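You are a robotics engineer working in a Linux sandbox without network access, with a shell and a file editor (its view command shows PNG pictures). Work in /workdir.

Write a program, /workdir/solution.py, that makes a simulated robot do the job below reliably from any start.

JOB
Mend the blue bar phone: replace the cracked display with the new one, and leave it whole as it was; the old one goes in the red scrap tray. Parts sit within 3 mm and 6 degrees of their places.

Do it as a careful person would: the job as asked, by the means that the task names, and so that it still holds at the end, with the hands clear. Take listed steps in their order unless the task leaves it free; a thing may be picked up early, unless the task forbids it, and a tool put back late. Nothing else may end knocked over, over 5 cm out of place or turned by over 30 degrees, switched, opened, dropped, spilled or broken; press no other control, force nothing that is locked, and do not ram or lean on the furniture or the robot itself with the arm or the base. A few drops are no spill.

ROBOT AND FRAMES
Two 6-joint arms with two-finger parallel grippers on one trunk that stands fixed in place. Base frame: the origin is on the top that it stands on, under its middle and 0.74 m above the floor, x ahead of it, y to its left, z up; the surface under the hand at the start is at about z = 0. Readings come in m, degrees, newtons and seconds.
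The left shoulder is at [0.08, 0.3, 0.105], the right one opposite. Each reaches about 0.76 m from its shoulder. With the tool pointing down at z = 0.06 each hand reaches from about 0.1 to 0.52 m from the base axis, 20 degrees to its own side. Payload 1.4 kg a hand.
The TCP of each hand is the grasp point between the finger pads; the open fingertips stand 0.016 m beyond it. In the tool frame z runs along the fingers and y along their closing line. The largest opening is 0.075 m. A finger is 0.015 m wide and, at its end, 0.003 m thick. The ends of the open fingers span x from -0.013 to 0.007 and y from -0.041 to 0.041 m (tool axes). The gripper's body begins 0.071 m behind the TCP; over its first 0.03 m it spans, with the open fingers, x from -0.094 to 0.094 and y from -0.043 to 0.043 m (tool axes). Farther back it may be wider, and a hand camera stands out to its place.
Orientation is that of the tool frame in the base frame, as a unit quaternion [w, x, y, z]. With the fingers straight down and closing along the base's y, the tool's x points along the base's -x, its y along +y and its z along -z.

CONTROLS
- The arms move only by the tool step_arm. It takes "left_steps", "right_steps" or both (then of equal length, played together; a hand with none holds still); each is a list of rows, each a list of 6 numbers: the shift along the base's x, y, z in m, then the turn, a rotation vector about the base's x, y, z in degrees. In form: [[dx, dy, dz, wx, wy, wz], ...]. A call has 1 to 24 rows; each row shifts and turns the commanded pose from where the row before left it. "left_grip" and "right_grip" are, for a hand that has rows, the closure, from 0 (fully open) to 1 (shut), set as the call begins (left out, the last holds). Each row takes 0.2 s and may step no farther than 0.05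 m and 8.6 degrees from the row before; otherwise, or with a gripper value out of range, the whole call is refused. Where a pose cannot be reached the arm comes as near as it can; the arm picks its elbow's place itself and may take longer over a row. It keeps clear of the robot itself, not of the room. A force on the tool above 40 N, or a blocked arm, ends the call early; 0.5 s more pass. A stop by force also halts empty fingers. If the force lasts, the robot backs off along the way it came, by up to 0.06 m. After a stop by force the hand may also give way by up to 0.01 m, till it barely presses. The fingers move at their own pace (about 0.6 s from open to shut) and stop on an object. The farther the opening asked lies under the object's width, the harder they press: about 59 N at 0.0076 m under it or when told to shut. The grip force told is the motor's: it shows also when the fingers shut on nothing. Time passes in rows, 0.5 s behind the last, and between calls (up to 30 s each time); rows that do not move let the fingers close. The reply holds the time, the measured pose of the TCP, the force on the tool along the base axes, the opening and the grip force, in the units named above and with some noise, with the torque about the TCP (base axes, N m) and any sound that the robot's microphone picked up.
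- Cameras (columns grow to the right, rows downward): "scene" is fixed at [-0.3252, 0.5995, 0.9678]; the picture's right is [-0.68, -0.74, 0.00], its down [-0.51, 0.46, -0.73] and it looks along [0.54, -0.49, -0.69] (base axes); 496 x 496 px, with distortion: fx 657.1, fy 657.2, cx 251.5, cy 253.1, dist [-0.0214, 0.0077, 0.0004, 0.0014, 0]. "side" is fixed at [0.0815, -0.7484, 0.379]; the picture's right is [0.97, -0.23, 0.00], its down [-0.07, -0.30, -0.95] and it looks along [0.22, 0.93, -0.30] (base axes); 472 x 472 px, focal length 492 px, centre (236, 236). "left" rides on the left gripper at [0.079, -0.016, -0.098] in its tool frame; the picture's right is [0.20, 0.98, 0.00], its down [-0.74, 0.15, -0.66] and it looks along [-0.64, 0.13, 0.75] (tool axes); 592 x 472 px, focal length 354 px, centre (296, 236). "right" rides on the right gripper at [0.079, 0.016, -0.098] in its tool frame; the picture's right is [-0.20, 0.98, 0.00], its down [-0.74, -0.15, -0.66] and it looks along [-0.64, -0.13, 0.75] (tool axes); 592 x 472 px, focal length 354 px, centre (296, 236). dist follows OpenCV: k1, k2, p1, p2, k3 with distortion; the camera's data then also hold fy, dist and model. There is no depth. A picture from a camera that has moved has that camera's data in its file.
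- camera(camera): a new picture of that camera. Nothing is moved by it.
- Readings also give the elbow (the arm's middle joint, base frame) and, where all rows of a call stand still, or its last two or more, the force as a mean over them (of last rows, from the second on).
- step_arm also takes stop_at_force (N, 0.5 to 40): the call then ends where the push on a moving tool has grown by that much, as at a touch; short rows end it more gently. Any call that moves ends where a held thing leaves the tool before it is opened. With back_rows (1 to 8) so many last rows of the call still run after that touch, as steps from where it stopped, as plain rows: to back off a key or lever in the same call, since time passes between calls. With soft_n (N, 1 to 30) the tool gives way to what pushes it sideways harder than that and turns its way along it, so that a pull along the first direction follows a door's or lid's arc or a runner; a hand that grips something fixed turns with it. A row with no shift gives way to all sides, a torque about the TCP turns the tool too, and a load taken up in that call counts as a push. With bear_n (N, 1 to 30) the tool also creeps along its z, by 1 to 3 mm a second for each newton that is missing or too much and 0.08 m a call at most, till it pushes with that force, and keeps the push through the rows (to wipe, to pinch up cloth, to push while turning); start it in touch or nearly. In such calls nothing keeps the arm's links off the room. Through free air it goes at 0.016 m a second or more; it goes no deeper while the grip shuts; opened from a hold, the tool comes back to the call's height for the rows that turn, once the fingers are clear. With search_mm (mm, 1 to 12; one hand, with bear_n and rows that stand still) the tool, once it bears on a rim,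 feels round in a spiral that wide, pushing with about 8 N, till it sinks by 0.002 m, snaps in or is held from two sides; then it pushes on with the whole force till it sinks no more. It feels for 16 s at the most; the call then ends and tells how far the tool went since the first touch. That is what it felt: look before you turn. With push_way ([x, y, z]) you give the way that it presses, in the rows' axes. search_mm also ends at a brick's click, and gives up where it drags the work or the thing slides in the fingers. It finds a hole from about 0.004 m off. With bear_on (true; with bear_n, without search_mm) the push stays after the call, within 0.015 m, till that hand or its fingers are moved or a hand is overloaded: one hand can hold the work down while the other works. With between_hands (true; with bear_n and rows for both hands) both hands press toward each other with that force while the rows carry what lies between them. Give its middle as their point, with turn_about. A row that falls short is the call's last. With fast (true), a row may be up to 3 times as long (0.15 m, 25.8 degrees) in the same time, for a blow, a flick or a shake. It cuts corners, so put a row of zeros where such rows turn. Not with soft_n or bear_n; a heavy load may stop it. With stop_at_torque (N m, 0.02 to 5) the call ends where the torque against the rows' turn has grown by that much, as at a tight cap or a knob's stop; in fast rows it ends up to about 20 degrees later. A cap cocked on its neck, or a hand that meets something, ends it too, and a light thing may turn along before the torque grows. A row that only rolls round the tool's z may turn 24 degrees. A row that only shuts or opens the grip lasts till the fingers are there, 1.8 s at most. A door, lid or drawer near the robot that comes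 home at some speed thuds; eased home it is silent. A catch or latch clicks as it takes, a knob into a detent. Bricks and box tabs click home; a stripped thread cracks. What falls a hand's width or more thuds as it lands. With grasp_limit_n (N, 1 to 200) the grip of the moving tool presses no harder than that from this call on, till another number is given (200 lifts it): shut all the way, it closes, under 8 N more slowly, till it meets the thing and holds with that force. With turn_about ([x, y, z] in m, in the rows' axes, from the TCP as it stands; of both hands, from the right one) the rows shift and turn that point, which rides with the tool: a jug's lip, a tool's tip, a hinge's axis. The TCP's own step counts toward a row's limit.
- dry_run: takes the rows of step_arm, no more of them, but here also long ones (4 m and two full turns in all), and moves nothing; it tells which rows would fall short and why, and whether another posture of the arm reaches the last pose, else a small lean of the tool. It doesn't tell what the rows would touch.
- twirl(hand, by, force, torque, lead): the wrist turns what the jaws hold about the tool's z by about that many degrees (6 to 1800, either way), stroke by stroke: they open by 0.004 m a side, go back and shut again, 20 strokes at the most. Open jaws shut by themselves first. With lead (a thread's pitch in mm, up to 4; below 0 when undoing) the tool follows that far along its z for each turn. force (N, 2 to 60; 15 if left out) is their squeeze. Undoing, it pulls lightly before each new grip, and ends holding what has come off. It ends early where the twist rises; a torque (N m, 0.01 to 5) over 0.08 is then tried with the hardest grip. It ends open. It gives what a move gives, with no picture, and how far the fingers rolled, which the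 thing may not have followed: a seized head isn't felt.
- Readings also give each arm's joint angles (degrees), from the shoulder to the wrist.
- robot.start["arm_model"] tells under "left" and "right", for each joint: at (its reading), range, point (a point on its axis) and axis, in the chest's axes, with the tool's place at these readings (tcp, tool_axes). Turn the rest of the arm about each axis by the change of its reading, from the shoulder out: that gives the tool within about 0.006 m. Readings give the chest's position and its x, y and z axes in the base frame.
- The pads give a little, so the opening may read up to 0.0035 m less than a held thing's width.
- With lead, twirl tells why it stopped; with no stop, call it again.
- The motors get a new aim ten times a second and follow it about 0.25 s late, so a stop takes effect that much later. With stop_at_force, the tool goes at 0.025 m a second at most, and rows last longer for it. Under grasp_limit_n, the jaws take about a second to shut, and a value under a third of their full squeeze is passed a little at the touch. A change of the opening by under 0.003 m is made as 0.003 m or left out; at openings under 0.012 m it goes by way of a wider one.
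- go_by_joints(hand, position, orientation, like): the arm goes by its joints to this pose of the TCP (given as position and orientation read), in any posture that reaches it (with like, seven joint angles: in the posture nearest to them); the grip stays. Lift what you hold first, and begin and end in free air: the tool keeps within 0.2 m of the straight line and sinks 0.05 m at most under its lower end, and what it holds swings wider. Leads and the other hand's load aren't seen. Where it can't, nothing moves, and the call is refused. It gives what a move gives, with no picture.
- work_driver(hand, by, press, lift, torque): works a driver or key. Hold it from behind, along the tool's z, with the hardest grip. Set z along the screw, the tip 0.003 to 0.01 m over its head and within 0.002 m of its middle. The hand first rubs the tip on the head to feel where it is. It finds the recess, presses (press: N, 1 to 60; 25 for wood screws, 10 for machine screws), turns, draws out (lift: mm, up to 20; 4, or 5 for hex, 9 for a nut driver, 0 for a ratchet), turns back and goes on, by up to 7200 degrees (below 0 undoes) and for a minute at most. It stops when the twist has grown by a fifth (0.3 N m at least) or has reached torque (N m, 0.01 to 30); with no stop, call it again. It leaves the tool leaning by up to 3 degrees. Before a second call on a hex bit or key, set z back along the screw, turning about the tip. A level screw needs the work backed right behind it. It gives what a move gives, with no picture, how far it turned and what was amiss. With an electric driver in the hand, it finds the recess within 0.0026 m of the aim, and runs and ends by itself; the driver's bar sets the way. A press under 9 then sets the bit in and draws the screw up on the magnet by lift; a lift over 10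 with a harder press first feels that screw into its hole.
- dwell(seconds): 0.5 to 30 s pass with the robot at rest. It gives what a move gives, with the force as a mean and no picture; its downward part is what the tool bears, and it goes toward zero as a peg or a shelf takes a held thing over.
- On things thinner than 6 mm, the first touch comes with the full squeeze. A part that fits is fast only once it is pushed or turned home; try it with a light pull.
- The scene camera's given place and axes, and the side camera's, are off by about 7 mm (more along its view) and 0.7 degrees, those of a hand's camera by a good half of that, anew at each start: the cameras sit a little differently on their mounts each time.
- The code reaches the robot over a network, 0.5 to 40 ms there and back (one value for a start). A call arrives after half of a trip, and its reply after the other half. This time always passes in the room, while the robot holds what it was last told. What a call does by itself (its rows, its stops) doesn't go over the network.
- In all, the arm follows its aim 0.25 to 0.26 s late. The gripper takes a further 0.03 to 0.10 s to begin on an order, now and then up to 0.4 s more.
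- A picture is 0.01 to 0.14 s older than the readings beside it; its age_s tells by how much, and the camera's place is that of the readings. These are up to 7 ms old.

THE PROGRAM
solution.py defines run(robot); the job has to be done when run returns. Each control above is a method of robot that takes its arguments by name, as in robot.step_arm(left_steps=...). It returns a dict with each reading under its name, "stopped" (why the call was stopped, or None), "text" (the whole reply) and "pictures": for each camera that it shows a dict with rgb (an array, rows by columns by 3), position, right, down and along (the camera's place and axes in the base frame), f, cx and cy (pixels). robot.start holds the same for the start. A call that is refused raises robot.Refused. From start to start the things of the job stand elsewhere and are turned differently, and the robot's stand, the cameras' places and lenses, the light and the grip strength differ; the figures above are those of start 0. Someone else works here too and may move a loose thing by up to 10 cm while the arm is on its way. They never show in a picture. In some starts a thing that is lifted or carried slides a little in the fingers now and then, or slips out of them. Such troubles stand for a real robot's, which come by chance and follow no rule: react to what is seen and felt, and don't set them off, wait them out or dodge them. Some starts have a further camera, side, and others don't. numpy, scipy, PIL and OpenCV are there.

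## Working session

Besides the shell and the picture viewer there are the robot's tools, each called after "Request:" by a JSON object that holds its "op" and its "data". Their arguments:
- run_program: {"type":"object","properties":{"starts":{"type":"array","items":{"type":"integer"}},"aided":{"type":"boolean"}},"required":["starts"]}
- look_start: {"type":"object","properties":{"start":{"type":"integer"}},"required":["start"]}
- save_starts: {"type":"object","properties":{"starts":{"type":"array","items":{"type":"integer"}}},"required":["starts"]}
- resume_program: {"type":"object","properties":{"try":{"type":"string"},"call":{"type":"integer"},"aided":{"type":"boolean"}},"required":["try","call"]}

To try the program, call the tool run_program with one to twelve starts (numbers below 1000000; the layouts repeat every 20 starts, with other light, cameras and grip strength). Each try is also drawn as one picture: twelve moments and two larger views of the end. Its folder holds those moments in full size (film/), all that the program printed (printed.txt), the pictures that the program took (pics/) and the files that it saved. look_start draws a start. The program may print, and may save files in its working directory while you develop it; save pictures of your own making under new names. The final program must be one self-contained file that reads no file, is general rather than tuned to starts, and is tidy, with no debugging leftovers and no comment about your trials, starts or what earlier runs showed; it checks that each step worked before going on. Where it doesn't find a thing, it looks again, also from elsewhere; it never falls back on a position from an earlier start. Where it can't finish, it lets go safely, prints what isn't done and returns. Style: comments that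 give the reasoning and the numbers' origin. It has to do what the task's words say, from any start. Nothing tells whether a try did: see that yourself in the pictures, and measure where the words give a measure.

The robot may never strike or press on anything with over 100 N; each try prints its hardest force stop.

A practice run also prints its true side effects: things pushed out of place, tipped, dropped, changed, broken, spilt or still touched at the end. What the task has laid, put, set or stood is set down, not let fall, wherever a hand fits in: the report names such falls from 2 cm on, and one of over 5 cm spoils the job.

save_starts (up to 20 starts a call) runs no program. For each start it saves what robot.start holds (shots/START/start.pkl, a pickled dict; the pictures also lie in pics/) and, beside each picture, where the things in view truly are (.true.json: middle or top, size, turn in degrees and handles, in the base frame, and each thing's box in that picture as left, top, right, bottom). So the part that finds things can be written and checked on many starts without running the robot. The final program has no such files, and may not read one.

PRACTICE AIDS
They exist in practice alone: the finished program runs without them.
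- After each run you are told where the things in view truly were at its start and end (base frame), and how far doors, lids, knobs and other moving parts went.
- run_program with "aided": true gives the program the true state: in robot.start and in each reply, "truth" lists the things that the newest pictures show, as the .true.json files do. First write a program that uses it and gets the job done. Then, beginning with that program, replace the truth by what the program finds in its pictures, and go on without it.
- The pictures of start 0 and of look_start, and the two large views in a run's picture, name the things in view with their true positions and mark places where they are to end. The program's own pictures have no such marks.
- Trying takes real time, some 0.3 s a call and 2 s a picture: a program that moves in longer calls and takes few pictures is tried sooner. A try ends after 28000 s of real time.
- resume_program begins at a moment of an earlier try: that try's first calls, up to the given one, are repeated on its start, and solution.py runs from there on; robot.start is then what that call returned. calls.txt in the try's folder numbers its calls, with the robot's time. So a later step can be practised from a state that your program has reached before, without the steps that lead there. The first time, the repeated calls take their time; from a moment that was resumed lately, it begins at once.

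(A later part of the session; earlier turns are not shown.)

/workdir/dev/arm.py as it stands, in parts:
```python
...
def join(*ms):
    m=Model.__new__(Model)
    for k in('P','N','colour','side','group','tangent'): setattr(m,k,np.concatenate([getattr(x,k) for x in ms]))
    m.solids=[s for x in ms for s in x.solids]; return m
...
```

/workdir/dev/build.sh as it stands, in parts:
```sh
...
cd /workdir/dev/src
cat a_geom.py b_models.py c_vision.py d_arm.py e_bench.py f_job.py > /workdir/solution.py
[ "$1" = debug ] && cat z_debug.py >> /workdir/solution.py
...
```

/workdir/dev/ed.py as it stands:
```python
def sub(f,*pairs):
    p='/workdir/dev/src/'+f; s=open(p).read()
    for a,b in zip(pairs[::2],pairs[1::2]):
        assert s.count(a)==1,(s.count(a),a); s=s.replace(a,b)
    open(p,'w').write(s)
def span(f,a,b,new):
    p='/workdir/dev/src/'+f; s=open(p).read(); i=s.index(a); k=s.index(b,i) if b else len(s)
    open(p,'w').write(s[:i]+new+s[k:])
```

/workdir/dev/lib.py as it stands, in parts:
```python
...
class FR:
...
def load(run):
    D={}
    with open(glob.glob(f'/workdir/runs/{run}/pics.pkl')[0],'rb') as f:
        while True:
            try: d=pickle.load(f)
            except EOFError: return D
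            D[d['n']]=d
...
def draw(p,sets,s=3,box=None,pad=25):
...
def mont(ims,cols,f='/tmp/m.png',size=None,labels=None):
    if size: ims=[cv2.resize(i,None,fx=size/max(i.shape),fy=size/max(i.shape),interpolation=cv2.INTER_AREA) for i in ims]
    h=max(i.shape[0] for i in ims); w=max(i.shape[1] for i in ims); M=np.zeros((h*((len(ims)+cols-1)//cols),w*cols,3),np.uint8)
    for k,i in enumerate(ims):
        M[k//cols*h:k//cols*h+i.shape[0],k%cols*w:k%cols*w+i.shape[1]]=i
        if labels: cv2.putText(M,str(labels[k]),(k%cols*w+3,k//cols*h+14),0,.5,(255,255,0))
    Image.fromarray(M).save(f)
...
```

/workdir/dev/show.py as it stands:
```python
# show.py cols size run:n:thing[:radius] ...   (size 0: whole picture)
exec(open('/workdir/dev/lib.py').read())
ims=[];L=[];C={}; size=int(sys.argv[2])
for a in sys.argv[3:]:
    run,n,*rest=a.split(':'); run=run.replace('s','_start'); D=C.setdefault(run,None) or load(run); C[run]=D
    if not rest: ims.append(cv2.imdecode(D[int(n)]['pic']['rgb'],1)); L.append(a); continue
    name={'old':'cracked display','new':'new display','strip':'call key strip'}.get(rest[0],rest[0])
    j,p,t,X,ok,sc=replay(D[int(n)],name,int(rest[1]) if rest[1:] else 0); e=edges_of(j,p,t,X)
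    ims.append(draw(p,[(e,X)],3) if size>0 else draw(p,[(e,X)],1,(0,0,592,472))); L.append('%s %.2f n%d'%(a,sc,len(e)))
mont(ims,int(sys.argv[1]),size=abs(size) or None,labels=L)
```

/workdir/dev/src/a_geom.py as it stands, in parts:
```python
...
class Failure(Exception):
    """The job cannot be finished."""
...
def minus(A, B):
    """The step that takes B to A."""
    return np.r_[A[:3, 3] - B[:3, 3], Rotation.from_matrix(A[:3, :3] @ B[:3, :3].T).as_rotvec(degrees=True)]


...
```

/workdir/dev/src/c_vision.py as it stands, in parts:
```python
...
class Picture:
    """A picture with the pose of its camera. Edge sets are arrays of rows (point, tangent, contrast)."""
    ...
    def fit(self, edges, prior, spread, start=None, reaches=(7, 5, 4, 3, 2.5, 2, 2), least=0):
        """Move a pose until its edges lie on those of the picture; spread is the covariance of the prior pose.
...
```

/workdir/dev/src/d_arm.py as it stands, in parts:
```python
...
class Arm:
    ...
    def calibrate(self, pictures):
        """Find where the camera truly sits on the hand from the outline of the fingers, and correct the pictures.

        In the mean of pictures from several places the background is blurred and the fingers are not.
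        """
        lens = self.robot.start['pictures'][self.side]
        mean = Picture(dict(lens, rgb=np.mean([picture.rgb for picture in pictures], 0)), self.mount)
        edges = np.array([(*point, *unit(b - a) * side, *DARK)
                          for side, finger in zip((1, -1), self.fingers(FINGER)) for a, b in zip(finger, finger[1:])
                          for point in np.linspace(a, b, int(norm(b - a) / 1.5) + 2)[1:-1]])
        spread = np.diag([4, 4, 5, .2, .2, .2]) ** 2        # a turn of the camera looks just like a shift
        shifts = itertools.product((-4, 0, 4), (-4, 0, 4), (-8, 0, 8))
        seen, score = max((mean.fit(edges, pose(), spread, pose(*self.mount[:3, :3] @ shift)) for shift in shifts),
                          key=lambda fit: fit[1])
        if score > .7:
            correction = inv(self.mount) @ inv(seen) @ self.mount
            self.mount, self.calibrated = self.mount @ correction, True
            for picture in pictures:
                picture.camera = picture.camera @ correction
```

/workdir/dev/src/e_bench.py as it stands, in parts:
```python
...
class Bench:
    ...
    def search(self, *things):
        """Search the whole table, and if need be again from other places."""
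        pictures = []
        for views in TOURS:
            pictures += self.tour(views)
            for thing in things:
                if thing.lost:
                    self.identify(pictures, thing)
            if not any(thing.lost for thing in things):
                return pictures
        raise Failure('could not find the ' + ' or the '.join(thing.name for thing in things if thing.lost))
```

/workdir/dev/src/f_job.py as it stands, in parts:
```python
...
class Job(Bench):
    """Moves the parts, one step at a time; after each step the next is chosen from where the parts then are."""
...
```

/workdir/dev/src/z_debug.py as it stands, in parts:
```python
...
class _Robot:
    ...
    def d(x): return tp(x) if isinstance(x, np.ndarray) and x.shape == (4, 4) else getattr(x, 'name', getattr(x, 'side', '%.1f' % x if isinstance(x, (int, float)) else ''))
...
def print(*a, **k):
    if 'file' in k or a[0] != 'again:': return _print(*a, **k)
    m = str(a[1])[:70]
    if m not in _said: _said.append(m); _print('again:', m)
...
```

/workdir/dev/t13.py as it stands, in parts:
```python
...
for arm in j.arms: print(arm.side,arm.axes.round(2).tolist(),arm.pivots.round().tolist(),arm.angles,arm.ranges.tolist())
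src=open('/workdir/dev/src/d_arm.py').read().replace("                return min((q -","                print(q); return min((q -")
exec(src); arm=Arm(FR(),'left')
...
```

Request:
{"op": "run_program", "data": {"starts": [18,19,22,23], "aided": true}}

```text
start 18: the program ran to its end; ended at 225 s after 111 calls; force stops 0; side effects: none; picture: runs/026_start18/film.png
truly, at the start (base frame, m): new display middle [0.188, -0.002, 0.003], turned 120.0 degrees; call key strip middle [0.2, -0.13, 0.026], turned -90.0 degrees; number keypad middle [0.17, -0.13, 0.026], turned -90.0 degrees; rear housing middle [0.206, -0.13, 0.014], turned -90.0 degrees; steel inner frame middle [0.206, -0.13, 0.02], turned -90.0 degrees; blue front cover middle [0.206, -0.13, 0.023], turned -90.0 degrees; cracked display middle [0.23, -0.13, 0.019], turned -90.0 degrees; scrap tray top [0.138, 0.172, 0.004], turned -56.0 degrees; bar phone leaflet middle [0.411, -0.084, 0.133], turned -95.0 degrees; red scrap tray middle [0.138, 0.172, 0.01], turned -56.0 degrees; screen press leaflet middle [0.469, -0.545, 0.133], turned -90.0 degrees; gold phone body middle [0.146, -0.53, 0.004], turned -90.0 degrees; red pressure plate middle [0.301, -0.57, 0.017], turned 0.0 degrees; new white screen middle [0.146, -0.62, 0.015], turned -90.0 degrees; screen rest middle [0.146, -0.62, 0.007], turned -90.0 degrees
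truly, at the end (base frame, m): new display middle [0.188, -0.002, 0.003], turned 120.0 degrees; earpiece middle [0.278, -0.091, 0.019], turned -95.0 degrees; call key strip middle [0.222, -0.085, 0.02], turned -95.0 degrees; number keypad middle [0.193, -0.083, 0.02], turned -93.0 degrees; rear housing middle [0.206, -0.13, 0.014], turned -90.0 degrees; steel inner frame middle [0.227, -0.089, 0.014], turned -95.0 degrees; blue front cover middle [0.2, -0.236, 0.006], turned -90.0 degrees; cracked display middle [0.23, -0.13, 0.019], turned -90.0 degrees; scrap tray top [0.138, 0.172, 0.004], turned -56.0 degrees; gold phone body middle [0.146, -0.53, 0.004], turned -90.0 degrees; red pressure plate middle [0.301, -0.57, 0.017], turned 0.0 degrees; new white screen middle [0.146, -0.62, 0.015], turned -90.0 degrees; red scrap tray middle [0.138, 0.172, 0.01], turned -56.0 degrees; screen rest middle [0.146, -0.62, 0.007], turned -90.0 degrees; screen press leaflet middle [0.469, -0.545, 0.133], turned -90.0 degrees; bar phone leaflet middle [0.419, -0.09, 0.133], turned -93.0 degrees
again: the right arm: injected: the held thing left the tool
stopped: the hands cannot bring the frame to the table
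not done: frame to table, call key strip to frame, keypad to frame, earpiece to frame, cracked display to tray, new display to phone, frame to phone, cover to phone
calls 111 pics 29 clock 225 cpu 41 real 288

start 19: the program ran to its end; ended at 1728 s after 1751 calls; force stops 0; side effects: none; picture: runs/026_start19/film.png
truly, at the start (base frame, m): new display middle [0.263, 0.101, 0.003], turned 112.0 degrees; call key strip middle [0.25, -0.08, 0.026], turned -90.0 degrees; number keypad middle [0.22, -0.08, 0.026], turned -90.0 degrees; rear housing middle [0.256, -0.08, 0.014], turned -90.0 degrees; steel inner frame middle [0.256, -0.08, 0.02], turned -90.0 degrees; blue front cover middle [0.256, -0.08, 0.023], turned -90.0 degrees; cracked display middle [0.28, -0.08, 0.019], turned -90.0 degrees; scrap tray top [0.276, 0.221, 0.004], turned -93.0 degrees; red scrap tray middle [0.276, 0.221, 0.01], turned -93.0 degrees; bar phone leaflet middle [0.474, 0.185, 0.133], turned -92.0 degrees; screen press leaflet middle [0.519, -0.495, 0.133], turned -90.0 degrees; red pressure plate middle [0.351, -0.52, 0.017], turned 0.0 degrees; gold phone body middle [0.196, -0.48, 0.004], turned -90.0 degrees; new white screen middle [0.196, -0.57, 0.015], turned -90.0 degrees
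truly, at the end (base frame, m): new display middle [0.263, 0.101, 0.003], turned 112.0 degrees; earpiece middle [0.214, -0.041, 0.01], turned -130.0 degrees; call key strip middle [0.191, 0.011, 0.01], turned -99.0 degrees; number keypad middle [0.162, 0.015, 0.01], turned -99.0 degrees; rear housing middle [0.256, -0.08, 0.014], turned -90.0 degrees; steel inner frame middle [0.196, 0.01, 0.004], turned -99.0 degrees; blue front cover middle [0.265, -0.186, 0.006], turned -90.0 degrees; cracked display middle [0.28, -0.08, 0.019], turned -90.0 degrees; scrap tray top [0.276, 0.221, 0.004], turned -93.0 degrees; gold phone body middle [0.196, -0.48, 0.004], turned -90.0 degrees; new white screen middle [0.196, -0.57, 0.015], turned -90.0 degrees; screen rest middle [0.196, -0.57, 0.007], turned -90.0 degrees; red scrap tray middle [0.276, 0.221, 0.01], turned -93.0 degrees; red pressure plate middle [0.351, -0.52, 0.017], turned 0.0 degrees; screen press leaflet middle [0.519, -0.495, 0.133], turned -90.0 degrees; bar phone leaflet middle [0.474, 0.185, 0.133], turned -92.0 degrees
again: the right arm: injected: the held thing left the tool
again: the call key strip does not go in
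again: the fingers missed the call key strip
again: the right arm: stopped in row 1 (right hand): the held thing left the 
again: the left arm: stopped in row 1 (left hand): the held thing left the to
again: the earpiece has moved
again: the earpiece is not where it was
again: the frame is not where it was
again: something is in the way of the earpiece
again: the fingers cannot get round the earpiece
again: the right arm: stopped in row 15 (right hand): the held thing left the
stopped: the hands cannot bring the earpiece to the frame
not done: earpiece to frame, cracked display to tray, new display to phone, frame to phone, cover to phone
calls 1751 pics 247 clock 1728 cpu 189 real 2162

start 22: the program ran to its end; ended at 561 s after 289 calls; force stops 0; side effects: none; picture: runs/026_start22/film.png
truly, at the start (base frame, m): new display middle [0.46, -0.168, 0.003], turned -133.0 degrees; call key strip middle [0.3, -0.13, 0.026], turned -90.0 degrees; number keypad middle [0.27, -0.13, 0.026], turned -90.0 degrees; rear housing middle [0.306, -0.13, 0.014], turned -90.0 degrees; steel inner frame middle [0.306, -0.13, 0.02], turned -90.0 degrees; blue front cover middle [0.306, -0.13, 0.023], turned -90.0 degrees; cracked display middle [0.33, -0.13, 0.019], turned -90.0 degrees; scrap tray top [0.221, 0.041, 0.004], turned 144.0 degrees; bar phone leaflet middle [0.561, 0.095, 0.133], turned -92.0 degrees; red pressure plate middle [0.401, -0.57, 0.017], turned 0.0 degrees; screen press leaflet middle [0.569, -0.545, 0.133], turned -90.0 degrees; gold phone body middle [0.246, -0.53, 0.004], turned -90.0 degrees; red scrap tray middle [0.221, 0.041, 0.01], turned 144.0 degrees; new white screen middle [0.246, -0.62, 0.015], turned -90.0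 degrees; screen rest middle [0.246, -0.62, 0.007], turned -90.0 degrees
truly, at the end (base frame, m): new display middle [0.46, -0.168, 0.003], turned -133.0 degrees; earpiece middle [0.238, 0.001, 0.014], turned -11.0 degrees; call key strip middle [0.317, -0.003, 0.01], turned -24.0 degrees; number keypad middle [0.306, -0.03, 0.01], turned -24.0 degrees; rear housing middle [0.306, -0.13, 0.014], turned -90.0 degrees; steel inner frame middle [0.32, 0.003, 0.004], turned -24.0 degrees; blue front cover middle [0.257, -0.238, 0.006], turned -90.0 degrees; cracked display middle [0.33, -0.13, 0.019], turned -90.0 degrees; scrap tray top [0.221, 0.043, 0.004], turned 146.0 degrees; gold phone body middle [0.246, -0.53, 0.004], turned -90.0 degrees; new white screen middle [0.246, -0.62, 0.015], turned -90.0 degrees; screen rest middle [0.246, -0.62, 0.007], turned -90.0 degrees; red pressure plate middle [0.401, -0.57, 0.017], turned 0.0 degrees; red scrap tray middle [0.221, 0.043, 0.01], turned 146.0 degrees; screen press leaflet middle [0.569, -0.545, 0.133], turned -90.0 degrees
again: the right arm: injected: the held thing left the tool
again: the keypad is not where it was
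again: the earpiece is not where it was
stopped: the hands cannot bring the keypad to the frame
not done: keypad to frame, earpiece to frame, call key strip to frame, cracked display to tray, new display to phone, frame to phone, cover to phone
calls 289 pics 67 clock 562 cpu 71 real 576

start 23: the program ran to its end; ended at 376 s after 184 calls; force stops 0; side effects: none; picture: runs/026_start23/film.png
truly, at the start (base frame, m): new display middle [0.35, -0.199, 0.003], turned 95.0 degrees; call key strip middle [0.35, -0.08, 0.026], turned -90.0 degrees; number keypad middle [0.32, -0.08, 0.026], turned -90.0 degrees; rear housing middle [0.356, -0.08, 0.014], turned -90.0 degrees; steel inner frame middle [0.356, -0.08, 0.02], turned -90.0 degrees; blue front cover middle [0.356, -0.08, 0.023], turned -90.0 degrees; cracked display middle [0.38, -0.08, 0.019], turned -90.0 degrees; scrap tray top [0.231, 0.332, 0.004], turned -65.0 degrees; red scrap tray middle [0.231, 0.332, 0.01], turned -65.0 degrees; gold phone body middle [0.296, -0.48, 0.004], turned -90.0 degrees; red pressure plate middle [0.451, -0.52, 0.017], turned 0.0 degrees; bar phone leaflet middle [0.581, 0.095, 0.133], turned -89.0 degrees; screen press leaflet middle [0.619, -0.495, 0.133], turned -90.0 degrees; new white screen middle [0.296, -0.57, 0.015], turned -90.0 degrees
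truly, at the end (base frame, m): new display middle [0.35, -0.199, 0.003], turned 95.0 degrees; earpiece middle [0.408, -0.08, 0.026], turned -90.0 degrees; call key strip middle [0.352, -0.077, 0.028], turned -94.0 degrees; number keypad middle [0.32, -0.077, 0.028], turned -90.0 degrees; rear housing middle [0.356, -0.08, 0.014], turned -90.0 degrees; steel inner frame middle [0.356, -0.08, 0.021], turned -90.0 degrees; blue front cover middle [0.269, 0.058, 0.006], turned -30.0 degrees; cracked display middle [0.38, -0.08, 0.019], turned -90.0 degrees; scrap tray top [0.231, 0.332, 0.004], turned -65.0 degrees; red scrap tray middle [0.231, 0.332, 0.01], turned -65.0 degrees; gold phone body middle [0.296, -0.48, 0.004], turned -90.0 degrees; new white screen middle [0.296, -0.57, 0.015], turned -90.0 degrees; screen rest middle [0.296, -0.57, 0.007], turned -90.0 degrees; red pressure plate middle [0.451, -0.52, 0.017], turned 0.0 degrees; screen press leaflet middle [0.619, -0.495, 0.133], turned -90.0 degrees
again: the fingers missed the frame
again: the phone is not where it was
stopped: the hands cannot bring the frame to the table
not done: frame to table, cracked display to tray, new display to phone, frame to phone, cover to phone
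while withdrawing: the hands cannot bring the frame to the table
calls 184 pics 40 clock 376 cpu 64 real 435
```

```bash
cd /workdir/runs; f() { cut -c1-190 $1/log.txt | grep -v "reaches\|route str\|would fall"; }; f 026_start23 | awk '/pick +[a-z]+ frame/{f=1} f' | head -90
```

```text
  87   176 pick  right frame (-10 0 18.3 y0 t0.0)
  89   184    grip [65.3] -> 63.8 at (307 -101 91.3 y1 t0.1)
  90   184    #25 see phone ok 0.93/0.57/25 (342 -83 0.0 y1 t0.0) derr [-1.3 -0.3 1.7 0.1 1.0 0.1] true(356 -80 8 y0 t0)
  92   189    grip [61.4] -> 61.0 at (332 -83 48.1 y1 t0.2)
  93   189    #26 see phone ok 0.94/0.59/25 (342 -83 0.0 y1 t0.0) derr [0.2 -0.6 -0.5 0.1 0.1 -0.4] true(356 -80 8 y0 t0)
  95   194    nudge [-0.3 0.7 -0.3 -0.0 0.0 0.0] cmd [-0.8 -0.5 -1.7 -0.3 -0.1 0.4]
  95   194    settle [-0.3 0.7 -0.3 -0.0 0.0 0.0]
  96   194    relax (331 -83 34.0 y1 t0.2)
  97   194    #27 see phone ok 0.93/0.60/25 (342 -83 0.0 y1 t0.0) derr [0.1 -0.1 -0.0 0.0 -0.1 -0.0] true(356 -80 8 y0 t0)
  98   198    grip [0.0 45.0] -> 40.8 at (331 -85 34.4 y1 t0.5)
  99   200    grip [61.4] -> 61.8 at (331 -84 34.5 y1 t0.4)
  99   200 MISHAP the fingers missed the frame
 101   200    plan left grasp(-13 0 18.4 y0 t10.0) -> table (352 143 0.0 y1 t0.0)
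 101   200 pick  left frame (-13 0 18.4 y0 t10.0)
 101   200 park  right
 107   225    grip [65.3] -> 65.0 at (301 -58 88.9 y1 t10.0)
 108   225    #28 see phone NO 0.52/0.51/25 (342 -83 0.0 y1 t0.0) derr [0.0 0.0 0.0 0.0 0.0 0.0] true(356 -80 8 y0 t0)
 108   225 MISHAP the phone is not where it was
 110   225    plan right grasp(-10 0 17.8 y0 t0.0) -> table (247 -211 0.0 y61 t0.0)
 110   225 pick  right frame (-10 0 17.8 y0 t0.0)
 110   225 park  left
 116   251    grip [65.3] -> 65.8 at (307 -102 89.5 y1 t0.2)
 117   251    #29 see phone ok 0.82/0.49/25 (342 -83 0.0 y1 t0.0) derr [-0.6 0.9 0.4 0.3 -0.1 0.3] true(356 -80 8 y0 t0)
 119   256    grip [61.4] -> 61.8 at (331 -83 47.0 y1 t0.2)
 120   256    #30 see phone ok 0.80/0.54/25 (342 -83 0.0 y1 t0.0) derr [-0.4 0.1 -0.1 -0.3 0.1 -0.1] true(356 -80 8 y0 t0)
 122   260    nudge [0.5 0.0 0.2 -0.2 -0.1 -0.0] cmd [0.6 -1.3 -1.0 0.3 0.0 -0.2]
 122   260    settle [0.5 0.0 0.2 -0.2 -0.1 -0.0]
 123   261    relax (332 -83 34.5 y1 t0.1)
 124   261    #31 see phone ok 0.78/0.50/25 (342 -83 0.0 y1 t0.0) derr [0.4 -0.5 -0.2 -0.0 0.0 -0.1] true(356 -80 8 y0 t0)
 125   265    grip [0.0 45.0] -> 40.8 at (332 -83 33.8 y1 t0.1)
 126   266    grip [61.4] -> 61.8 at (332 -83 33.7 y1 t0.1)
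 126   266 MISHAP the fingers missed the frame
 128   266    plan left grasp(-13 0 17.9 y0 t10.0) -> table (352 143 0.0 y1 t0.0)
 128   266 pick  left frame (-13 0 17.9 y0 t10.0)
 128   266 park  right
 134   291    grip [65.3] -> 65.0 at (302 -60 87.8 y1 t10.2)
 135   291    #32 see phone NO 0.48/0.47/25 (342 -83 0.0 y1 t0.0) derr [0.0 0.0 0.0 0.0 0.0 0.0] true(356 -80 8 y0 t0)
 135   291 MISHAP the phone is not where it was
 137   291    plan right grasp(-10 0 17.3 y0 t0.0) -> table (247 -211 0.0 y61 t0.0)
 137   291 pick  right frame (-10 0 17.3 y0 t0.0)
 137   291 park  left
 143   317    grip [65.3] -> 65.8 at (308 -101 89.8 y1 t0.3)
 144   317    #33 see phone ok 0.75/0.63/25 (342 -83 0.0 y1 t0.0) derr [-0.0 0.7 0.5 0.0 0.1 0.1] true(356 -80 8 y0 t0)
 146   322    grip [61.4] -> 61.8 at (330 -83 45.9 y1 t0.2)
 147   322    #34 see phone ok 0.73/0.55/25 (342 -83 0.0 y1 t0.0) derr [0.7 -0.9 -0.4 -0.2 0.0 -0.3] true(356 -80 8 y0 t0)
 149   326    nudge [-0.5 0.3 -0.8 0.1 -0.0 -0.1] cmd [0.3 -0.2 -1.2 0.1 0.1 0.1]
 150   327    nudge [-0.4 -0.0 -0.7 0.1 -0.0 -0.1] cmd [0.7 -0.2 -0.5 -0.0 0.1 0.2]
 151   327    nudge [0.3 0.5 0.2 -0.1 0.1 0.1] cmd [0.4 -0.7 -0.7 0.1 0.0 0.1]
 151   327    settle [0.3 0.5 0.2 -0.1 0.1 0.1]
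 152   328    relax (332 -82 33.7 y1 t0.1)
 153   328    #35 see phone ok 0.75/0.52/25 (342 -83 0.0 y1 t0.0) derr [-0.2 -0.0 -0.2 0.1 -0.1 0.1] true(356 -80 8 y0 t0)
 154   332    grip [0.0 45.0] -> 40.8 at (331 -84 33.2 y1 t0.3)
 155   334    grip [61.4] -> 61.8 at (331 -83 33.4 y1 t0.3)
 155   334 MISHAP the fingers missed the frame
 157   334    plan right grasp(-15 0 17.5 y0 t20.0) -> table (247 -211 0.0 y61 t0.0)
 157   334 pick  right frame (-15 0 17.5 y0 t20.0)
 159   338    grip [65.3] -> 65.8 at (284 -102 84.0 y1 t19.5)
 160   338    #36 see phone ok 0.80/0.59/25 (342 -83 0.0 y1 t0.0) derr [1.5 -1.6 2.9 1.0 -0.3 -0.1] true(356 -80 8 y0 t0)
 162   344    grip [61.4] -> 61.8 at (326 -83 45.4 y1 t19.9)
 163   344    #37 see phone ok 0.76/0.51/25 (342 -83 0.0 y1 t0.0) derr [-1.3 1.9 0.3 0.1 0.1 0.3] true(356 -80 8 y0 t0)
 165   348    nudge [0.9 -0.3 0.7 0.2 -0.2 -0.2] cmd [-0.1 -1.0 -2.7 -0.4 0.0 -0.1]
 166   349    nudge [0.3 0.3 0.0 0.1 -0.1 -0.1] cmd [-0.4 -1.3 -2.7 -0.4 0.1 -0.0]
 166   349    settle [0.3 0.3 0.0 0.1 -0.1 -0.1]
 167   350    relax (325 -83 33.8 y1 t19.8)
 168   350    #38 see phone ok 0.74/0.45/25 (342 -83 0.0 y1 t0.0) derr [0.9 -1.4 -0.2 -0.1 0.1 -0.3] true(356 -80 8 y0 t0)
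 169   354    grip [0.0 45.0] -> 49.9 at (326 -87 33.5 y1 t19.6)
 170   355    !! None ['heard: pop']
 171   355    #39 see frame ok 0.68/0.63/25 in hand [8.8 6.8 -20.9 2.3 19.1 0.5]
 172   357    nudge [0.3 0.9 25.1 0.1 -0.1 0.0] cmd [0.1 0.7 0.6 0.5 -0.2 -0.0]
 173   358    nudge [0.4 -0.1 22.8 0.1 -0.1 -0.1] cmd [-0.3 0.8 -0.1 0.3 -0.1 0.1]
 174   358    nudge [-0.6 0.5 20.3 0.1 -0.2 0.1] cmd [0.3 0.3 -0.6 0.3 0.1 -0.1]
 175   359    nudge [-0.5 -0.8 18.2 -0.1 0.0 -0.0] cmd [0.8 1.1 -1.5 0.4 0.1 -0.0]
 176   360    nudge [0.0 -1.0 17.9 0.0 0.1 -0.1] cmd [0.8 2.1 -4.2 0.4 -0.0 0.1]
 177   361    nudge [-0.4 -0.7 17.8 0.0 0.1 -0.0] cmd [1.2 2.8 -7.1 0.4 -0.1 0.1]
 177   361    touch_down lag 7.1 f [-1.5 -1.8 3.6] miss [-0.4 -0.7 17.8 0.0 0.1 -0.0]
 179   364    grip [58.9] -> 59.0 at (327 -87 34.2 y0 t19.5)
 182   366 park  right
```

```bash
cd /workdir/runs; grep -H calibrate 02[1356]*/log.txt | awk '{print $1,$5,$6,$7,$8}' | paste - - ; f() { cut -c1-190 $1/log.txt | grep -v "reaches\|route str\|would fall\|nudge"; }; f 026_start23 | awk '/pick +[a-z]+ cover/{f=1} f' | head -20; cd ../dev; python3 show.py 2 0 026s23:27 026s23:28
```

```text
021_start10/log.txt: True [75.1 15.6 -99.4]	021_start10/log.txt: True [81.0 -16.8 -96.2]
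021_start11/log.txt: True [82.0 20.1 -99.6]	021_start11/log.txt: True [80.7 -14.1 -90.5]
021_start27/log.txt: True [78.7 16.4 -99.7]	021_start27/log.txt: True [73.9 -16.2 -95.4]
021_start33/log.txt: True [77.5 15.2 -94.4]	021_start33/log.txt: True [82.1 -18.5 -100.5]
023_start13/log.txt: True [79.8 16.2 -99.5]	023_start13/log.txt: True [76.0 -11.1 -94.3]
023_start28/log.txt: True [79.5 16.1 -98.9]	023_start28/log.txt: True [79.5 -15.1 -99.4]
023_start29/log.txt: True [82.3 22.8 -104.8]	023_start29/log.txt: True [83.8 -12.1 -94.7]
023_start33/log.txt: True [77.4 15.2 -94.4]	023_start33/log.txt: True [82.1 -18.5 -100.5]
025_start12/log.txt: True [75.5 15.2 -91.2]	025_start12/log.txt: True [77.9 -14.3 -95.7]
025_start13/log.txt: True [79.9 16.2 -99.5]	025_start13/log.txt: True [76.0 -11.1 -94.3]
025_start14/log.txt: True [82.1 20.5 -101.2]	025_start14/log.txt: True [79.5 -16.4 -102.0]
025_start28/log.txt: True [79.5 16.1 -98.9]	025_start28/log.txt: True [79.5 -15.1 -99.4]
026_start18/log.txt: True [75.9 13.5 -98.7]	026_start18/log.txt: True [80.2 -21.4 -99.3]
026_start19/log.txt: True [82.9 14.9 -97.5]	026_start19/log.txt: True [79.6 -14.2 -96.1]
026_start22/log.txt: True [81.1 20.0 -98.5]	026_start22/log.txt: True [77.9 -17.5 -98.0]
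026_start23/log.txt: False [78.7 16.7 -98.1]	026_start23/log.txt: True [81.3 -18.6 -96.7]
  51   121 pick  right cover (-0 0 20.5 y0 t0.0)
  51   121 park  left
  56   144    grip [70.1] -> 70.1 at (318 -101 91.4 y1 t0.1)
  57   144    #19 see phone ok 0.97/0.00/1 (342 -83 0.0 y1 t0.0) derr [-1.3 -1.4 0.1 -0.6 0.3 0.1] true(356 -80 8 y0 t0)
  59   147    grip [66.1] -> 65.9 at (342 -83 54.7 y1 t0.2)
  60   147    #20 see phone ok 0.94/0.65/25 (342 -83 0.0 y1 t0.0) derr [0.0 -0.3 -0.3 -0.1 0.1 -0.3] true(356 -80 8 y0 t0)
  63   152    settle [-0.1 -0.1 0.2 0.1 0.1 0.1]
  64   153    relax (341 -83 36.9 y1 t0.2)
  65   153    #21 see phone ok 0.89/0.57/25 (342 -83 0.0 y1 t0.0) derr [-0.2 -0.2 -0.3 0.0 -0.1 0.2] true(356 -80 8 y0 t0)
  66   157    grip [0.0 45.0] -> 54.9 at (340 -86 36.6 y1 t0.8)
  67   158    !! None ['heard: pop']
  68   158    #22 see cover ok 0.96/0.00/1 in hand [1.4 3.7 -20.4 0.7 -0.1 0.0]
  69   158    plan right grasp(-1 -3 20.5 y-0 t0.7) -> table (256 47 0.0 y61 t0.0)
  69   158 lay  right cover table (256 47 0.0 y61 t0.0)
  69   158    skim [35 36 36 37 38 38 39 39 39 39 33 22 18 10 10 10 11 11 11 11 11 11 10]
  71   164    #23 see cover ok 0.97/0.00/1 in hand [1.8 3.5 -20.8 0.6 -0.2 0.2]
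  80   171    touch_down lag 10.9 f [-0.4 -1.4 3.8] miss [0.2 0.5 0.9 0.1 0.1 0.0]
  82   174    grip [63.9] -> 63.8 at (258 45 22.4 y61 t0.4)
  85   176    #24 see cover ok 0.95/0.00/16 (257 47 0.0 y61 t0.0) derr [1.6 0.1 -0.8 -0.0 -1.1 0.1] true(269 58 0 y60 t0)
  87   176    plan right grasp(-10 0 18.3 y0 t0.0) -> table (247 -211 0.0 y61 t0.0)
```

View /tmp/m.png

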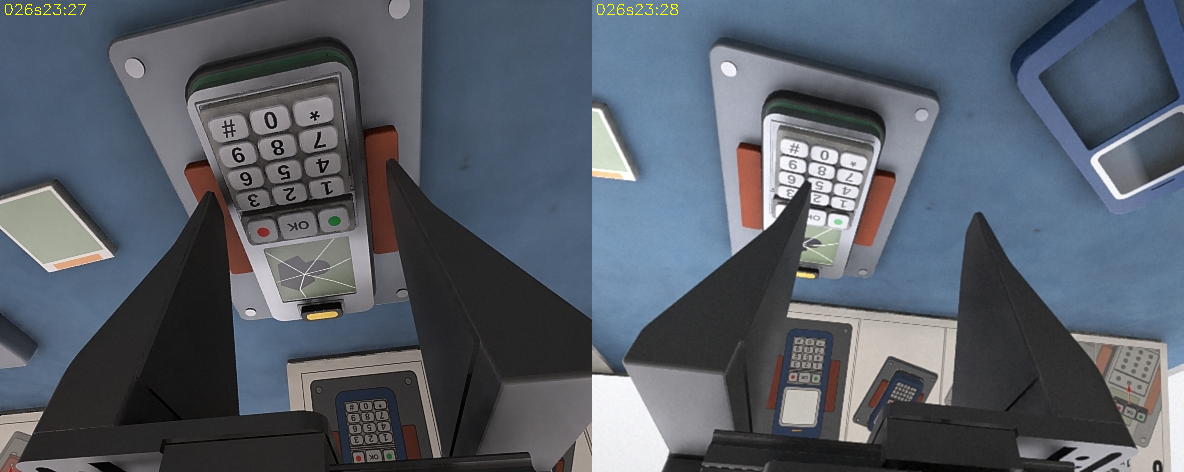

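```bash
cd /workdir/dev; cat > t20.py <<'E'
exec(open('/workdir/dev/lib.py').read())
def cal(run,side,show=False):
    D=load_first(run); ds=[d for d in D if d['side']==side][:7]
    r=FR(); j=Job(r); a=j.arms[side=='left']; a.mount=ds[0]['mount']; a.width=ds[-1]['width']
    P=[Picture(dict(d['pic'],rgb=cv2.imdecode(d['pic']['rgb'],1)),I,a) for d in ds]
    class R: start=dict(pictures={side:ds[0]['pic']})
    a.robot=R; F=[]; fit=Picture.fit
    def f(s,e,*k,**kw): r=fit(s,e,*k,**kw); F.append((r[1],r[0],s,e)); return r
    Picture.fit=f; a.calibrate(P); Picture.fit=fit
    F.sort(key=lambda x:-x[0]); sc,T,mean,e=F[0]; alt=max([x[0] for x in F if norm(minus(x[1],T))>1.5]+[0])
    return sc,alt,sum(norm(minus(x[1],T))<1 for x in F),T[:3,3],(draw(mean,[(e,T)],2,(40,150,560,430)) if show else None)
def load_first(run):
    D=[]
    with open(f'/workdir/runs/{run}/pics.pkl','rb') as f:
        while len(D)<14: D.append(pickle.load(f))
    return D
if __name__=='__main__':
    seen=set()
    for r in sorted(glob.glob('/workdir/runs/0[12][0-9]_start*/pics.pkl'))[::-1]:
        run=r.split('/')[3]
        if run[4:] in seen or run<'015': continue
        try: o=[cal(run,s) for s in('right','left')]
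        except Exception as ex: continue
        seen.add(run[4:]); print(run,*['%.2f/%.2f n%d %s'%x[:4] for x in o],sep='  |  ')
    mont([cal('026_start23','right',True)[4]],1)
E
python3 t20.py
```

```text
026_start23  |  0.58/0.53 n2 [ 7.1  5.  -1.3]  |  0.91/0.69 n11 [-2.7  3.1 -1.6]
026_start22  |  1.00/0.55 n8 [-2.1 -3.8  0.7]  |  0.98/0.57 n13 [ 1.3  1.1 -0.1]
026_start19  |  1.00/0.51 n9 [-3.9  1.5 -0.8]  |  0.99/0.60 n9 [-0.4 -2.4 -2.1]
026_start18  |  1.00/0.58 n9 [3.  3.4 0.7]  |  0.98/0.59 n4 [-1.5  5.7  0.9]
025_start28  |  0.99/0.52 n13 [-0.5  0.2  1.1]  |  1.00/0.51 n20 [-0.4 -1.5  0.6]
025_start14  |  0.99/0.56 n6 [-4.1 -4.1  3.2]  |  1.00/0.52 n11 [-1.7  0.1  3.7]
025_start13  |  0.99/0.57 n12 [-1.  -0.1  1.5]  |  1.00/0.50 n4 [ 3.1 -5.8 -4.1]
025_start12  |  1.00/0.58 n5 [ 3.4  1.1 -6.7]  |  1.00/0.20 n22 [ 0.8 -1.8 -2.8]
023_start33  |  0.98/0.55 n10 [ 1.1  1.7 -3.8]  |  0.99/0.56 n6 [-3.8  2.5  2.1]
023_start29  |  0.97/0.52 n1 [-4.4 -6.8  7.2]  |  1.00/0.44 n3 [-4.9 -4.9 -3.6]
021_start27  |  1.00/0.55 n17 [-0.6  0.5  1.7]  |  0.98/0.56 n8 [ 3.8 -0.2 -3.2]
021_start11  |  1.00/0.51 n6 [-3.2 -4.   1.8]  |  0.99/0.50 n9 [-1.6 -2.8 -7.7]
021_start10  |  0.98/0.55 n10 [3.  0.8 1.2]  |  1.00/0.55 n11 [-3.3  0.6 -2.5]
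020_start26  |  1.00/0.58 n3 [ 1.5 -4.8 -4.7]  |  1.00/0.55 n16 [ 1.3 -0.4 -0.5]
020_start21  |  1.00/0.58 n9 [ 2.4 -2.7 -3.8]  |  0.98/0.51 n13 [ 1.2 -3.4 -3.8]
018_start7  |  0.99/0.52 n14 [1.6 2.5 0. ]  |  0.97/0.52 n8 [-1.1 -2.9  4.1]
018_start5  |  1.00/0.55 n3 [-2.  -5.5 -3.2]  |  0.99/0.55 n9 [-0.4 -1.9 -4.7]
018_start4  |  1.00/0.55 n9 [ 3.  -1.9 -3.7]  |  1.00/0.52 n10 [-2.4  0.5  0.2]
018_start3  |  0.99/0.57 n8 [ 0.4  0.8 -4. ]  |  1.00/0.51 n15 [ 3.4 -3.2 -0.2]
018_start2  |  1.00/0.51 n15 [ 0.2 -1.3  3.6]  |  0.98/0.53 n16 [-0.3 -0.  -0.4]
018_start17  |  1.00/0.55 n2 [-4.  -6.2  1.9]  |  0.99/0.29 n17 [-0.7 -3.1 -0.4]
018_start16  |  1.00/0.59 n5 [ 4.7  1.9 -2.3]  |  1.00/0.56 n7 [-2.9  1.2  6. ]
018_start15  |  0.98/0.56 n3 [ 6.3 -1.  -5.1]  |  0.99/0.52 n11 [1.4 3.  2. ]
018_start1  |  1.00/0.51 n21 [-0.2  1.7  5.4]  |  1.00/0.57 n12 [ 0.6  1.6 -2.7]
017_start0  |  1.00/0.57 n1 [ 4.7  2.2 -8.4]  |  1.00/0.52 n15 [-0.6  0.7  3.1]
```

View /tmp/m.png

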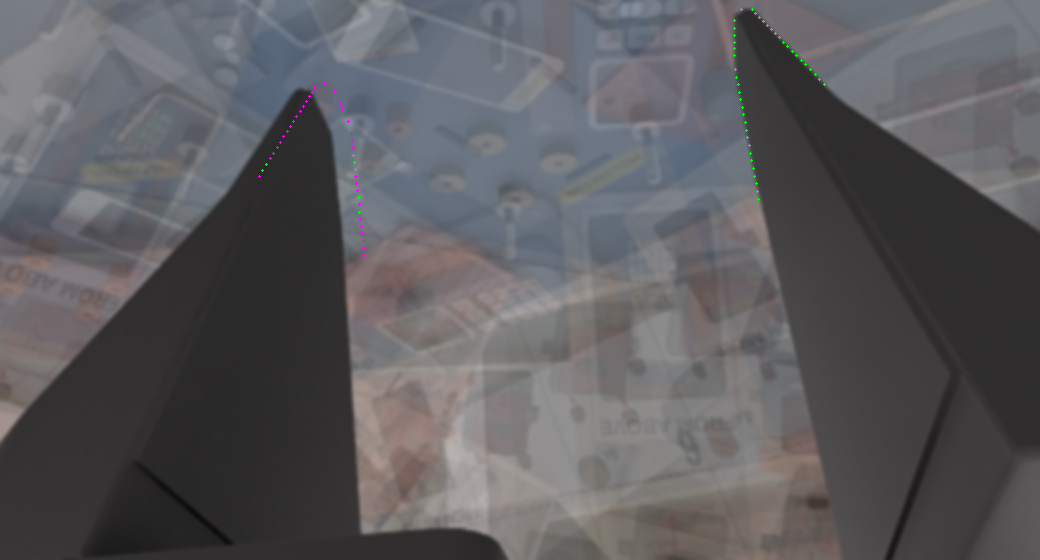

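```bash
cd /workdir/dev; python3 - <<'E'
exec(open('ed.py').read())
sub('d_arm.py',"itertools.product((-4, 0, 4), (-4, 0, 4), (-8, 0, 8))","itertools.product(range(-9, 10, 3), range(-9, 10, 3), range(-12, 13, 6))","if score > .7:","if score > .8:                                      # a fit to only one finger scores under 0.7")
sub('e_bench.py',"""            if not any(thing.lost for thing in things):
                return pictures
        raise Failure('could not find the ' + ' or the '.join(thing.name for thing in things if thing.lost))
""","""            missing = ([thing.name for thing in things if thing.lost]
                       + [arm.side + ' fingers' for arm in self.arms if not arm.calibrated])
            if not missing:
                return pictures
        raise Failure('could not make out the ' + ' or the '.join(missing))
""")
E
time python3 t20.py | awk 'NR<12 || /start0|start17|start15/'; cd ../runs;  f() { cut -c1-190 $1/log.txt | grep -v "reaches\|route str\|would fall\|nudge"; }; f 026_start18 | awk '/INJECT/{f=1} f' | head -20;  f 026_start22 | awk '/INJECT/{f=1} f' | head -70
```

```text
026_start23  |  1.00/0.57 n7 [10.5  3.6 -7.6]  |  1.00/0.69 n97 [-2.8  3.3 -1. ]
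026_start22  |  1.00/0.56 n66 [-2.1 -3.8  0.7]  |  0.99/0.58 n85 [ 1.3  1.1 -0.1]
026_start19  |  1.00/0.52 n42 [-3.9  1.5 -0.8]  |  0.99/0.60 n40 [-0.4 -2.4 -2.1]
026_start18  |  1.00/0.59 n38 [3.  3.4 0.7]  |  0.98/0.59 n53 [-1.5  5.7  1. ]
025_start28  |  1.00/0.62 n70 [-0.5  0.2  1.2]  |  1.00/0.53 n123 [-0.4 -1.5  0.6]
025_start14  |  0.99/0.56 n31 [-4.1 -4.1  3.2]  |  1.00/0.52 n82 [-1.7  0.1  3.7]
025_start13  |  1.00/0.58 n71 [-0.9 -0.1  1.3]  |  1.00/0.56 n52 [ 3.1 -5.8 -4.1]
025_start12  |  1.00/0.58 n20 [ 3.4  1.1 -6.7]  |  1.00/0.51 n108 [ 0.8 -1.8 -2.8]
023_start33  |  0.98/0.55 n75 [ 1.1  1.7 -3.8]  |  0.99/0.56 n44 [-3.8  2.5  2.1]
023_start29  |  0.98/0.53 n18 [-4.4 -6.8  7.1]  |  1.00/0.52 n39 [-4.9 -4.9 -3.6]
021_start27  |  1.00/0.55 n91 [-0.6  0.5  1.7]  |  0.98/0.56 n35 [ 3.8 -0.2 -3.2]
018_start17  |  1.00/0.55 n41 [-4.  -6.2  1.9]  |  0.99/0.51 n82 [-0.7 -3.1 -0.4]
018_start15  |  0.98/0.56 n24 [ 6.3 -1.  -5.1]  |  0.99/0.53 n89 [1.4 3.  2. ]
017_start0  |  1.00/0.58 n13 [ 4.7  2.2 -8.4]  |  1.00/0.52 n107 [-0.6  0.7  3.1]
 100   186    INJECT drop at row 7 of 24
 103   186 MISHAP the right arm: injected: the held thing left the tool
 103   186 inspect  frame (224 -78 0.0 y4 t0.4) 140.0 3.0
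 104   186 park  right
 109   212    #29 see phone NO 0.60/0.40/25 (204 -129 0.0 y-1 t0.0) derr [0.0 0.0 0.0 0.0 0.0 0.0] true(206 -130 8 y0 t0)
 109   212    #29 see frame ok 0.99/0.86/46 (223 -86 5.0 y-6 t24.2) derr [-2.0 2.3 -2.9 1.2 0.7 -0.2] true(227 -89 0 y-5 t26)
 109   212 park  left
 101   167    INJECT drop at row 18 of 24
 104   167 MISHAP the right arm: injected: the held thing left the tool
 104   167 inspect  frame (236 2 0.0 y71 t0.1) 140.0 3.0
 107   181    grip [75.0] -> 74.9 at (177 -102 132.6 y60 t0.2)
 108   181    #31 see frame ok 0.92/0.88/57 (226 -7 17.5 y-114 t13.9) derr [-0.3 -1.2 -0.4 -0.4 0.2 -0.1] true(220 -12 0 y68 t15)
 110   181    plan right grasp(-10 -0 18.3 y-180 t0.0) -> table (322 5 0.0 y-113 t0.0)
 110   181 pick  right frame (-10 -0 18.3 y-180 t0.0)
 112   189    grip [65.3] -> 65.0 at (208 -41 90.1 y66 t13.7)
 113   189    #32 see frame ok 0.99/0.89/46 (224 -7 17.7 y-113 t15.4) derr [0.5 0.5 -0.8 -0.1 -0.1 0.0] true(220 -12 0 y68 t15)
 115   194    grip [61.4] -> 61.0 at (224 -7 48.7 y67 t15.4)
 116   194    #33 see frame ok 0.95/0.90/25 (224 -7 17.0 y-114 t15.2) derr [-0.2 0.1 0.3 0.1 0.1 0.0] true(220 -12 0 y68 t15)
 119   198    settle [-0.1 0.0 0.2 0.0 0.1 -0.3]
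 120   199    relax (225 -2 37.7 y66 t15.2)
 121   199    #34 see frame ok 0.97/0.00/1 (223 -6 17.0 y-113 t15.3) derr [0.5 -0.3 0.0 -0.1 -0.1 -0.1] true(220 -12 0 y68 t15)
 122   201    grip [0.0 45.0] -> 50.4 at (226 -3 37.7 y66 t15.5)
 124   202    #35 see frame ok 0.83/0.62/25 in hand [-10.6 -0.2 -18.4 -1.2 4.9 179.7]
 125   202    plan right grasp(-11 1 18.2 y-180 t3.3) -> table (322 5 0.0 y-115 t0.0)
 125   202 lay  right frame table (322 5 0.0 y-115 t0.0)
 125   202    skim [28 28 27 24 25 26 27 27 27 28 28 28 12]
 127   207    #36 see frame NO 0.50/0.50/25 in hand [-10.6 -0.2 -18.4 -1.2 4.9 179.7]
 133   212    touch_down lag 6.5 f [0.7 2.2 3.3] miss [0.1 0.4 2.5 0.4 -0.3 -0.1]
 135   215    grip [59.4] -> 59.5 at (326 16 21.3 y65 t3.2)
 138   218    #37 see frame ok 0.88/0.70/25 (323 6 0.0 y-115 t0.0) derr [-0.7 -0.2 -1.7 -0.1 0.5 -0.0] true(320 3 0 y66 t0)
 138   218 check  keypad
 139   218 park  right
 145   240    #38 see frame ok 0.90/0.87/25 (323 3 0.0 y-112 t0.0) derr [0.5 -1.2 -1.7 -0.7 -0.5 -0.2] true(320 3 0 y66 t0)
 145   240    #38 see keypad NO 0.36/0.35/25 (337 36 6.5 y-112 t0.0) derr [0.0 0.0 0.0 0.0 0.0 0.0] true(306 -30 6 y66 t0)
 145   240    judge keypad frame TRUE rel [0.2 -0.6 0.0] tilt 0 z [0.006, 0.013]
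 146   240 park  left
 153   268    grip [75.0] -> 74.9 at (317 72 53.6 y120 t0.2)
 154   268    #39 see frame NO 0.38/0.35/25 (323 3 0.0 y-112 t0.0) derr [0.0 0.0 0.0 0.0 0.0 0.0] true(320 3 0 y66 t0)
 154   268    judge keypad frame TRUE rel [0.2 -0.6 0.0] tilt 0 z [0.006, 0.013]
 155   268 park  right
 161   292    #40 see frame ok 0.92/0.79/25 (320 -2 0.0 y-112 t0.0) derr [-1.2 -0.5 1.7 -0.7 1.7 0.4] true(320 3 0 y66 t0)
 161   292    #40 see keypad NO 0.36/0.36/25 (334 32 6.5 y-112 t0.0) derr [0.0 0.0 0.0 0.0 0.0 0.0] true(306 -30 6 y66 t0)
 161   292    judge keypad frame TRUE rel [0.2 -0.6 0.0] tilt 0 z [0.006, 0.013]
 161   292 MISHAP the keypad is not where it was
 161   292 inspect  keypad (334 32 6.5 y-112 t0.0) 140.0 3.0
 165   300    #41 see frame ok 1.00/0.85/5 (326 8 0.0 y-112 t0.0) derr [-1.1 1.2 5.5 0.8 0.9 0.0] true(320 3 0 y66 t0)
 165   300    #41 see keypad ok 0.72/0.69/41 (324 -11 0.0 y-112 t0.0) derr [-0.3 0.1 -0.3 0.0 0.2 0.0] true(306 -30 6 y66 t0)
 165   300 check  call key strip
 169   308    #42 see frame ok 0.95/0.77/5 (322 8 0.0 y-112 t0.0) derr [0.8 -1.3 -7.2 -0.5 -0.7 -0.1] true(320 3 0 y66 t0)
 169   308    #42 see call ke ok 0.79/0.76/25 (314 -9 7.6 y-113 t12.9) derr [0.0 0.0 0.0 0.0 -0.0 0.0] true(317 -3 6 y66 t0)
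 169   308    misfit call ke [25.34 3.40] [24.74 -0.56 1.07 -2.05 -12.74 -0.95] TRUE rel [-0.7 0.3 0.0] tilt 0 z [0.006, 0.013]
 169   308    judge call key strip table TRUE rel [-0.7 0.3 0.0] tilt 0 z [0.006, 0.013]
 169   308 check  earpiece
 170   308 park  left
 177   332    #43 see frame ok 0.93/0.89/25 (322 4 0.0 y-115 t0.0) derr [-0.0 0.2 -0.4 -0.3 -0.0 0.1] true(320 3 0 y66 t0)
 177   332    #43 see earpiec NO 0.29/0.27/13 (300 -43 6.5 y-115 t0.0) derr [0.0 0.0 0.0 0.0 0.0 0.0] true(238 1 4 y79 t92)
 177   332    judge earpiece frame TRUE rel [-87.3 74.1 13.0] tilt 92 z [0.004, 0.024]
 178   332 park  right
 185   357    #44 see frame NO 0.54/0.48/25 (322 4 0.0 y-115 t0.0) derr [0.0 0.0 0.0 0.0 0.0 0.0] true(320 3 0 y66 t0)
 185   357    judge earpiece frame TRUE rel [-87.3 74.1 13.0] tilt 92 z [0.004, 0.024]
 186   357 park  left
 192   384    #45 see frame ok 0.98/0.00/1 (323 5 0.0 y-115 t0.0) derr [0.3 -0.0 0.7 0.0 -0.2 0.0] true(320 3 0 y66 t0)
 192   384    #45 see earpiec NO 0.27/0.21/13 (301 -43 6.5 y-115 t0.0) derr [0.0 0.0 0.0 0.0 0.0 0.0] true(238 1 4 y79 t92)
 192   384    judge earpiece frame TRUE rel [-87.3 74.1 13.0] tilt 92 z [0.004, 0.024]
 192   384 MISHAP the earpiece is not where it was
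 192   384 inspect  earpiece (301 -43 6.5 y-115 t0.0) 140.0 3.0
 195   388    #46 see phone ok 0.96/0.00/1 (310 -128 0.0 y-0 t0.0) derr [1.0 1.5 1.7 0.3 0.1 0.2] true(306 -130 8 y0 t0)
 195   388    #46 see earpiec NO 0.37/0.37/27 (301 -43 6.5 y-115 t0.0) derr [0.0 0.0 0.0 0.0 0.0 0.0] true(238 1 4 y79 t92)
 196   388 park  right
 201   405    #47 see phone ok 0.83/0.27/25 (310 -128 0.0 y-0 t0.0) derr [5.8 5.9 1.4 -0.0 0.1 -2.7] true(306 -130 8 y0 t0)
 201   405    #47 see earpiec NO 0.57/0.38/29 (301 -43 6.5 y-115 t0.0) derr [0.0 0.0 0.0 0.0 0.0 0.0] true(238 1 4 y79 t92)
 202   405 park  left
 207   426    #48 see phone ok 0.91/0.58/25 (310 -128 0.0 y-0 t0.0) derr [-0.7 0.7 -0.8 -0.3 0.0 -0.1] true(306 -130 8 y0 t0)
 207   426    #48 see earpiec NO 0.65/0.49/29 (301 -43 6.5 y-115 t0.0) derr [0.0 0.0 0.0 0.0 0.0 0.0] true(238 1 4 y79 t92)
 207   426 inspect  earpiece (236 2 0.0 y71 t0.1) 140.0 3.0
 210   432    #49 see frame ok 0.95/0.92/25 (324 6 0.0 y-115 t0.0) derr [0.1 0.2 -2.4 0.2 -0.1 -0.0] true(320 3 0 y66 t0)
 210   432    #49 see earpiec NO 0.39/0.38/27 (236 2 0.0 y71 t0.1) derr [0.0 0.0 0.0 0.0 0.0 0.0] true(238 1 4 y79 t92)
real	1m35.379s
user	1m33.962s
sys	0m0.597s
```

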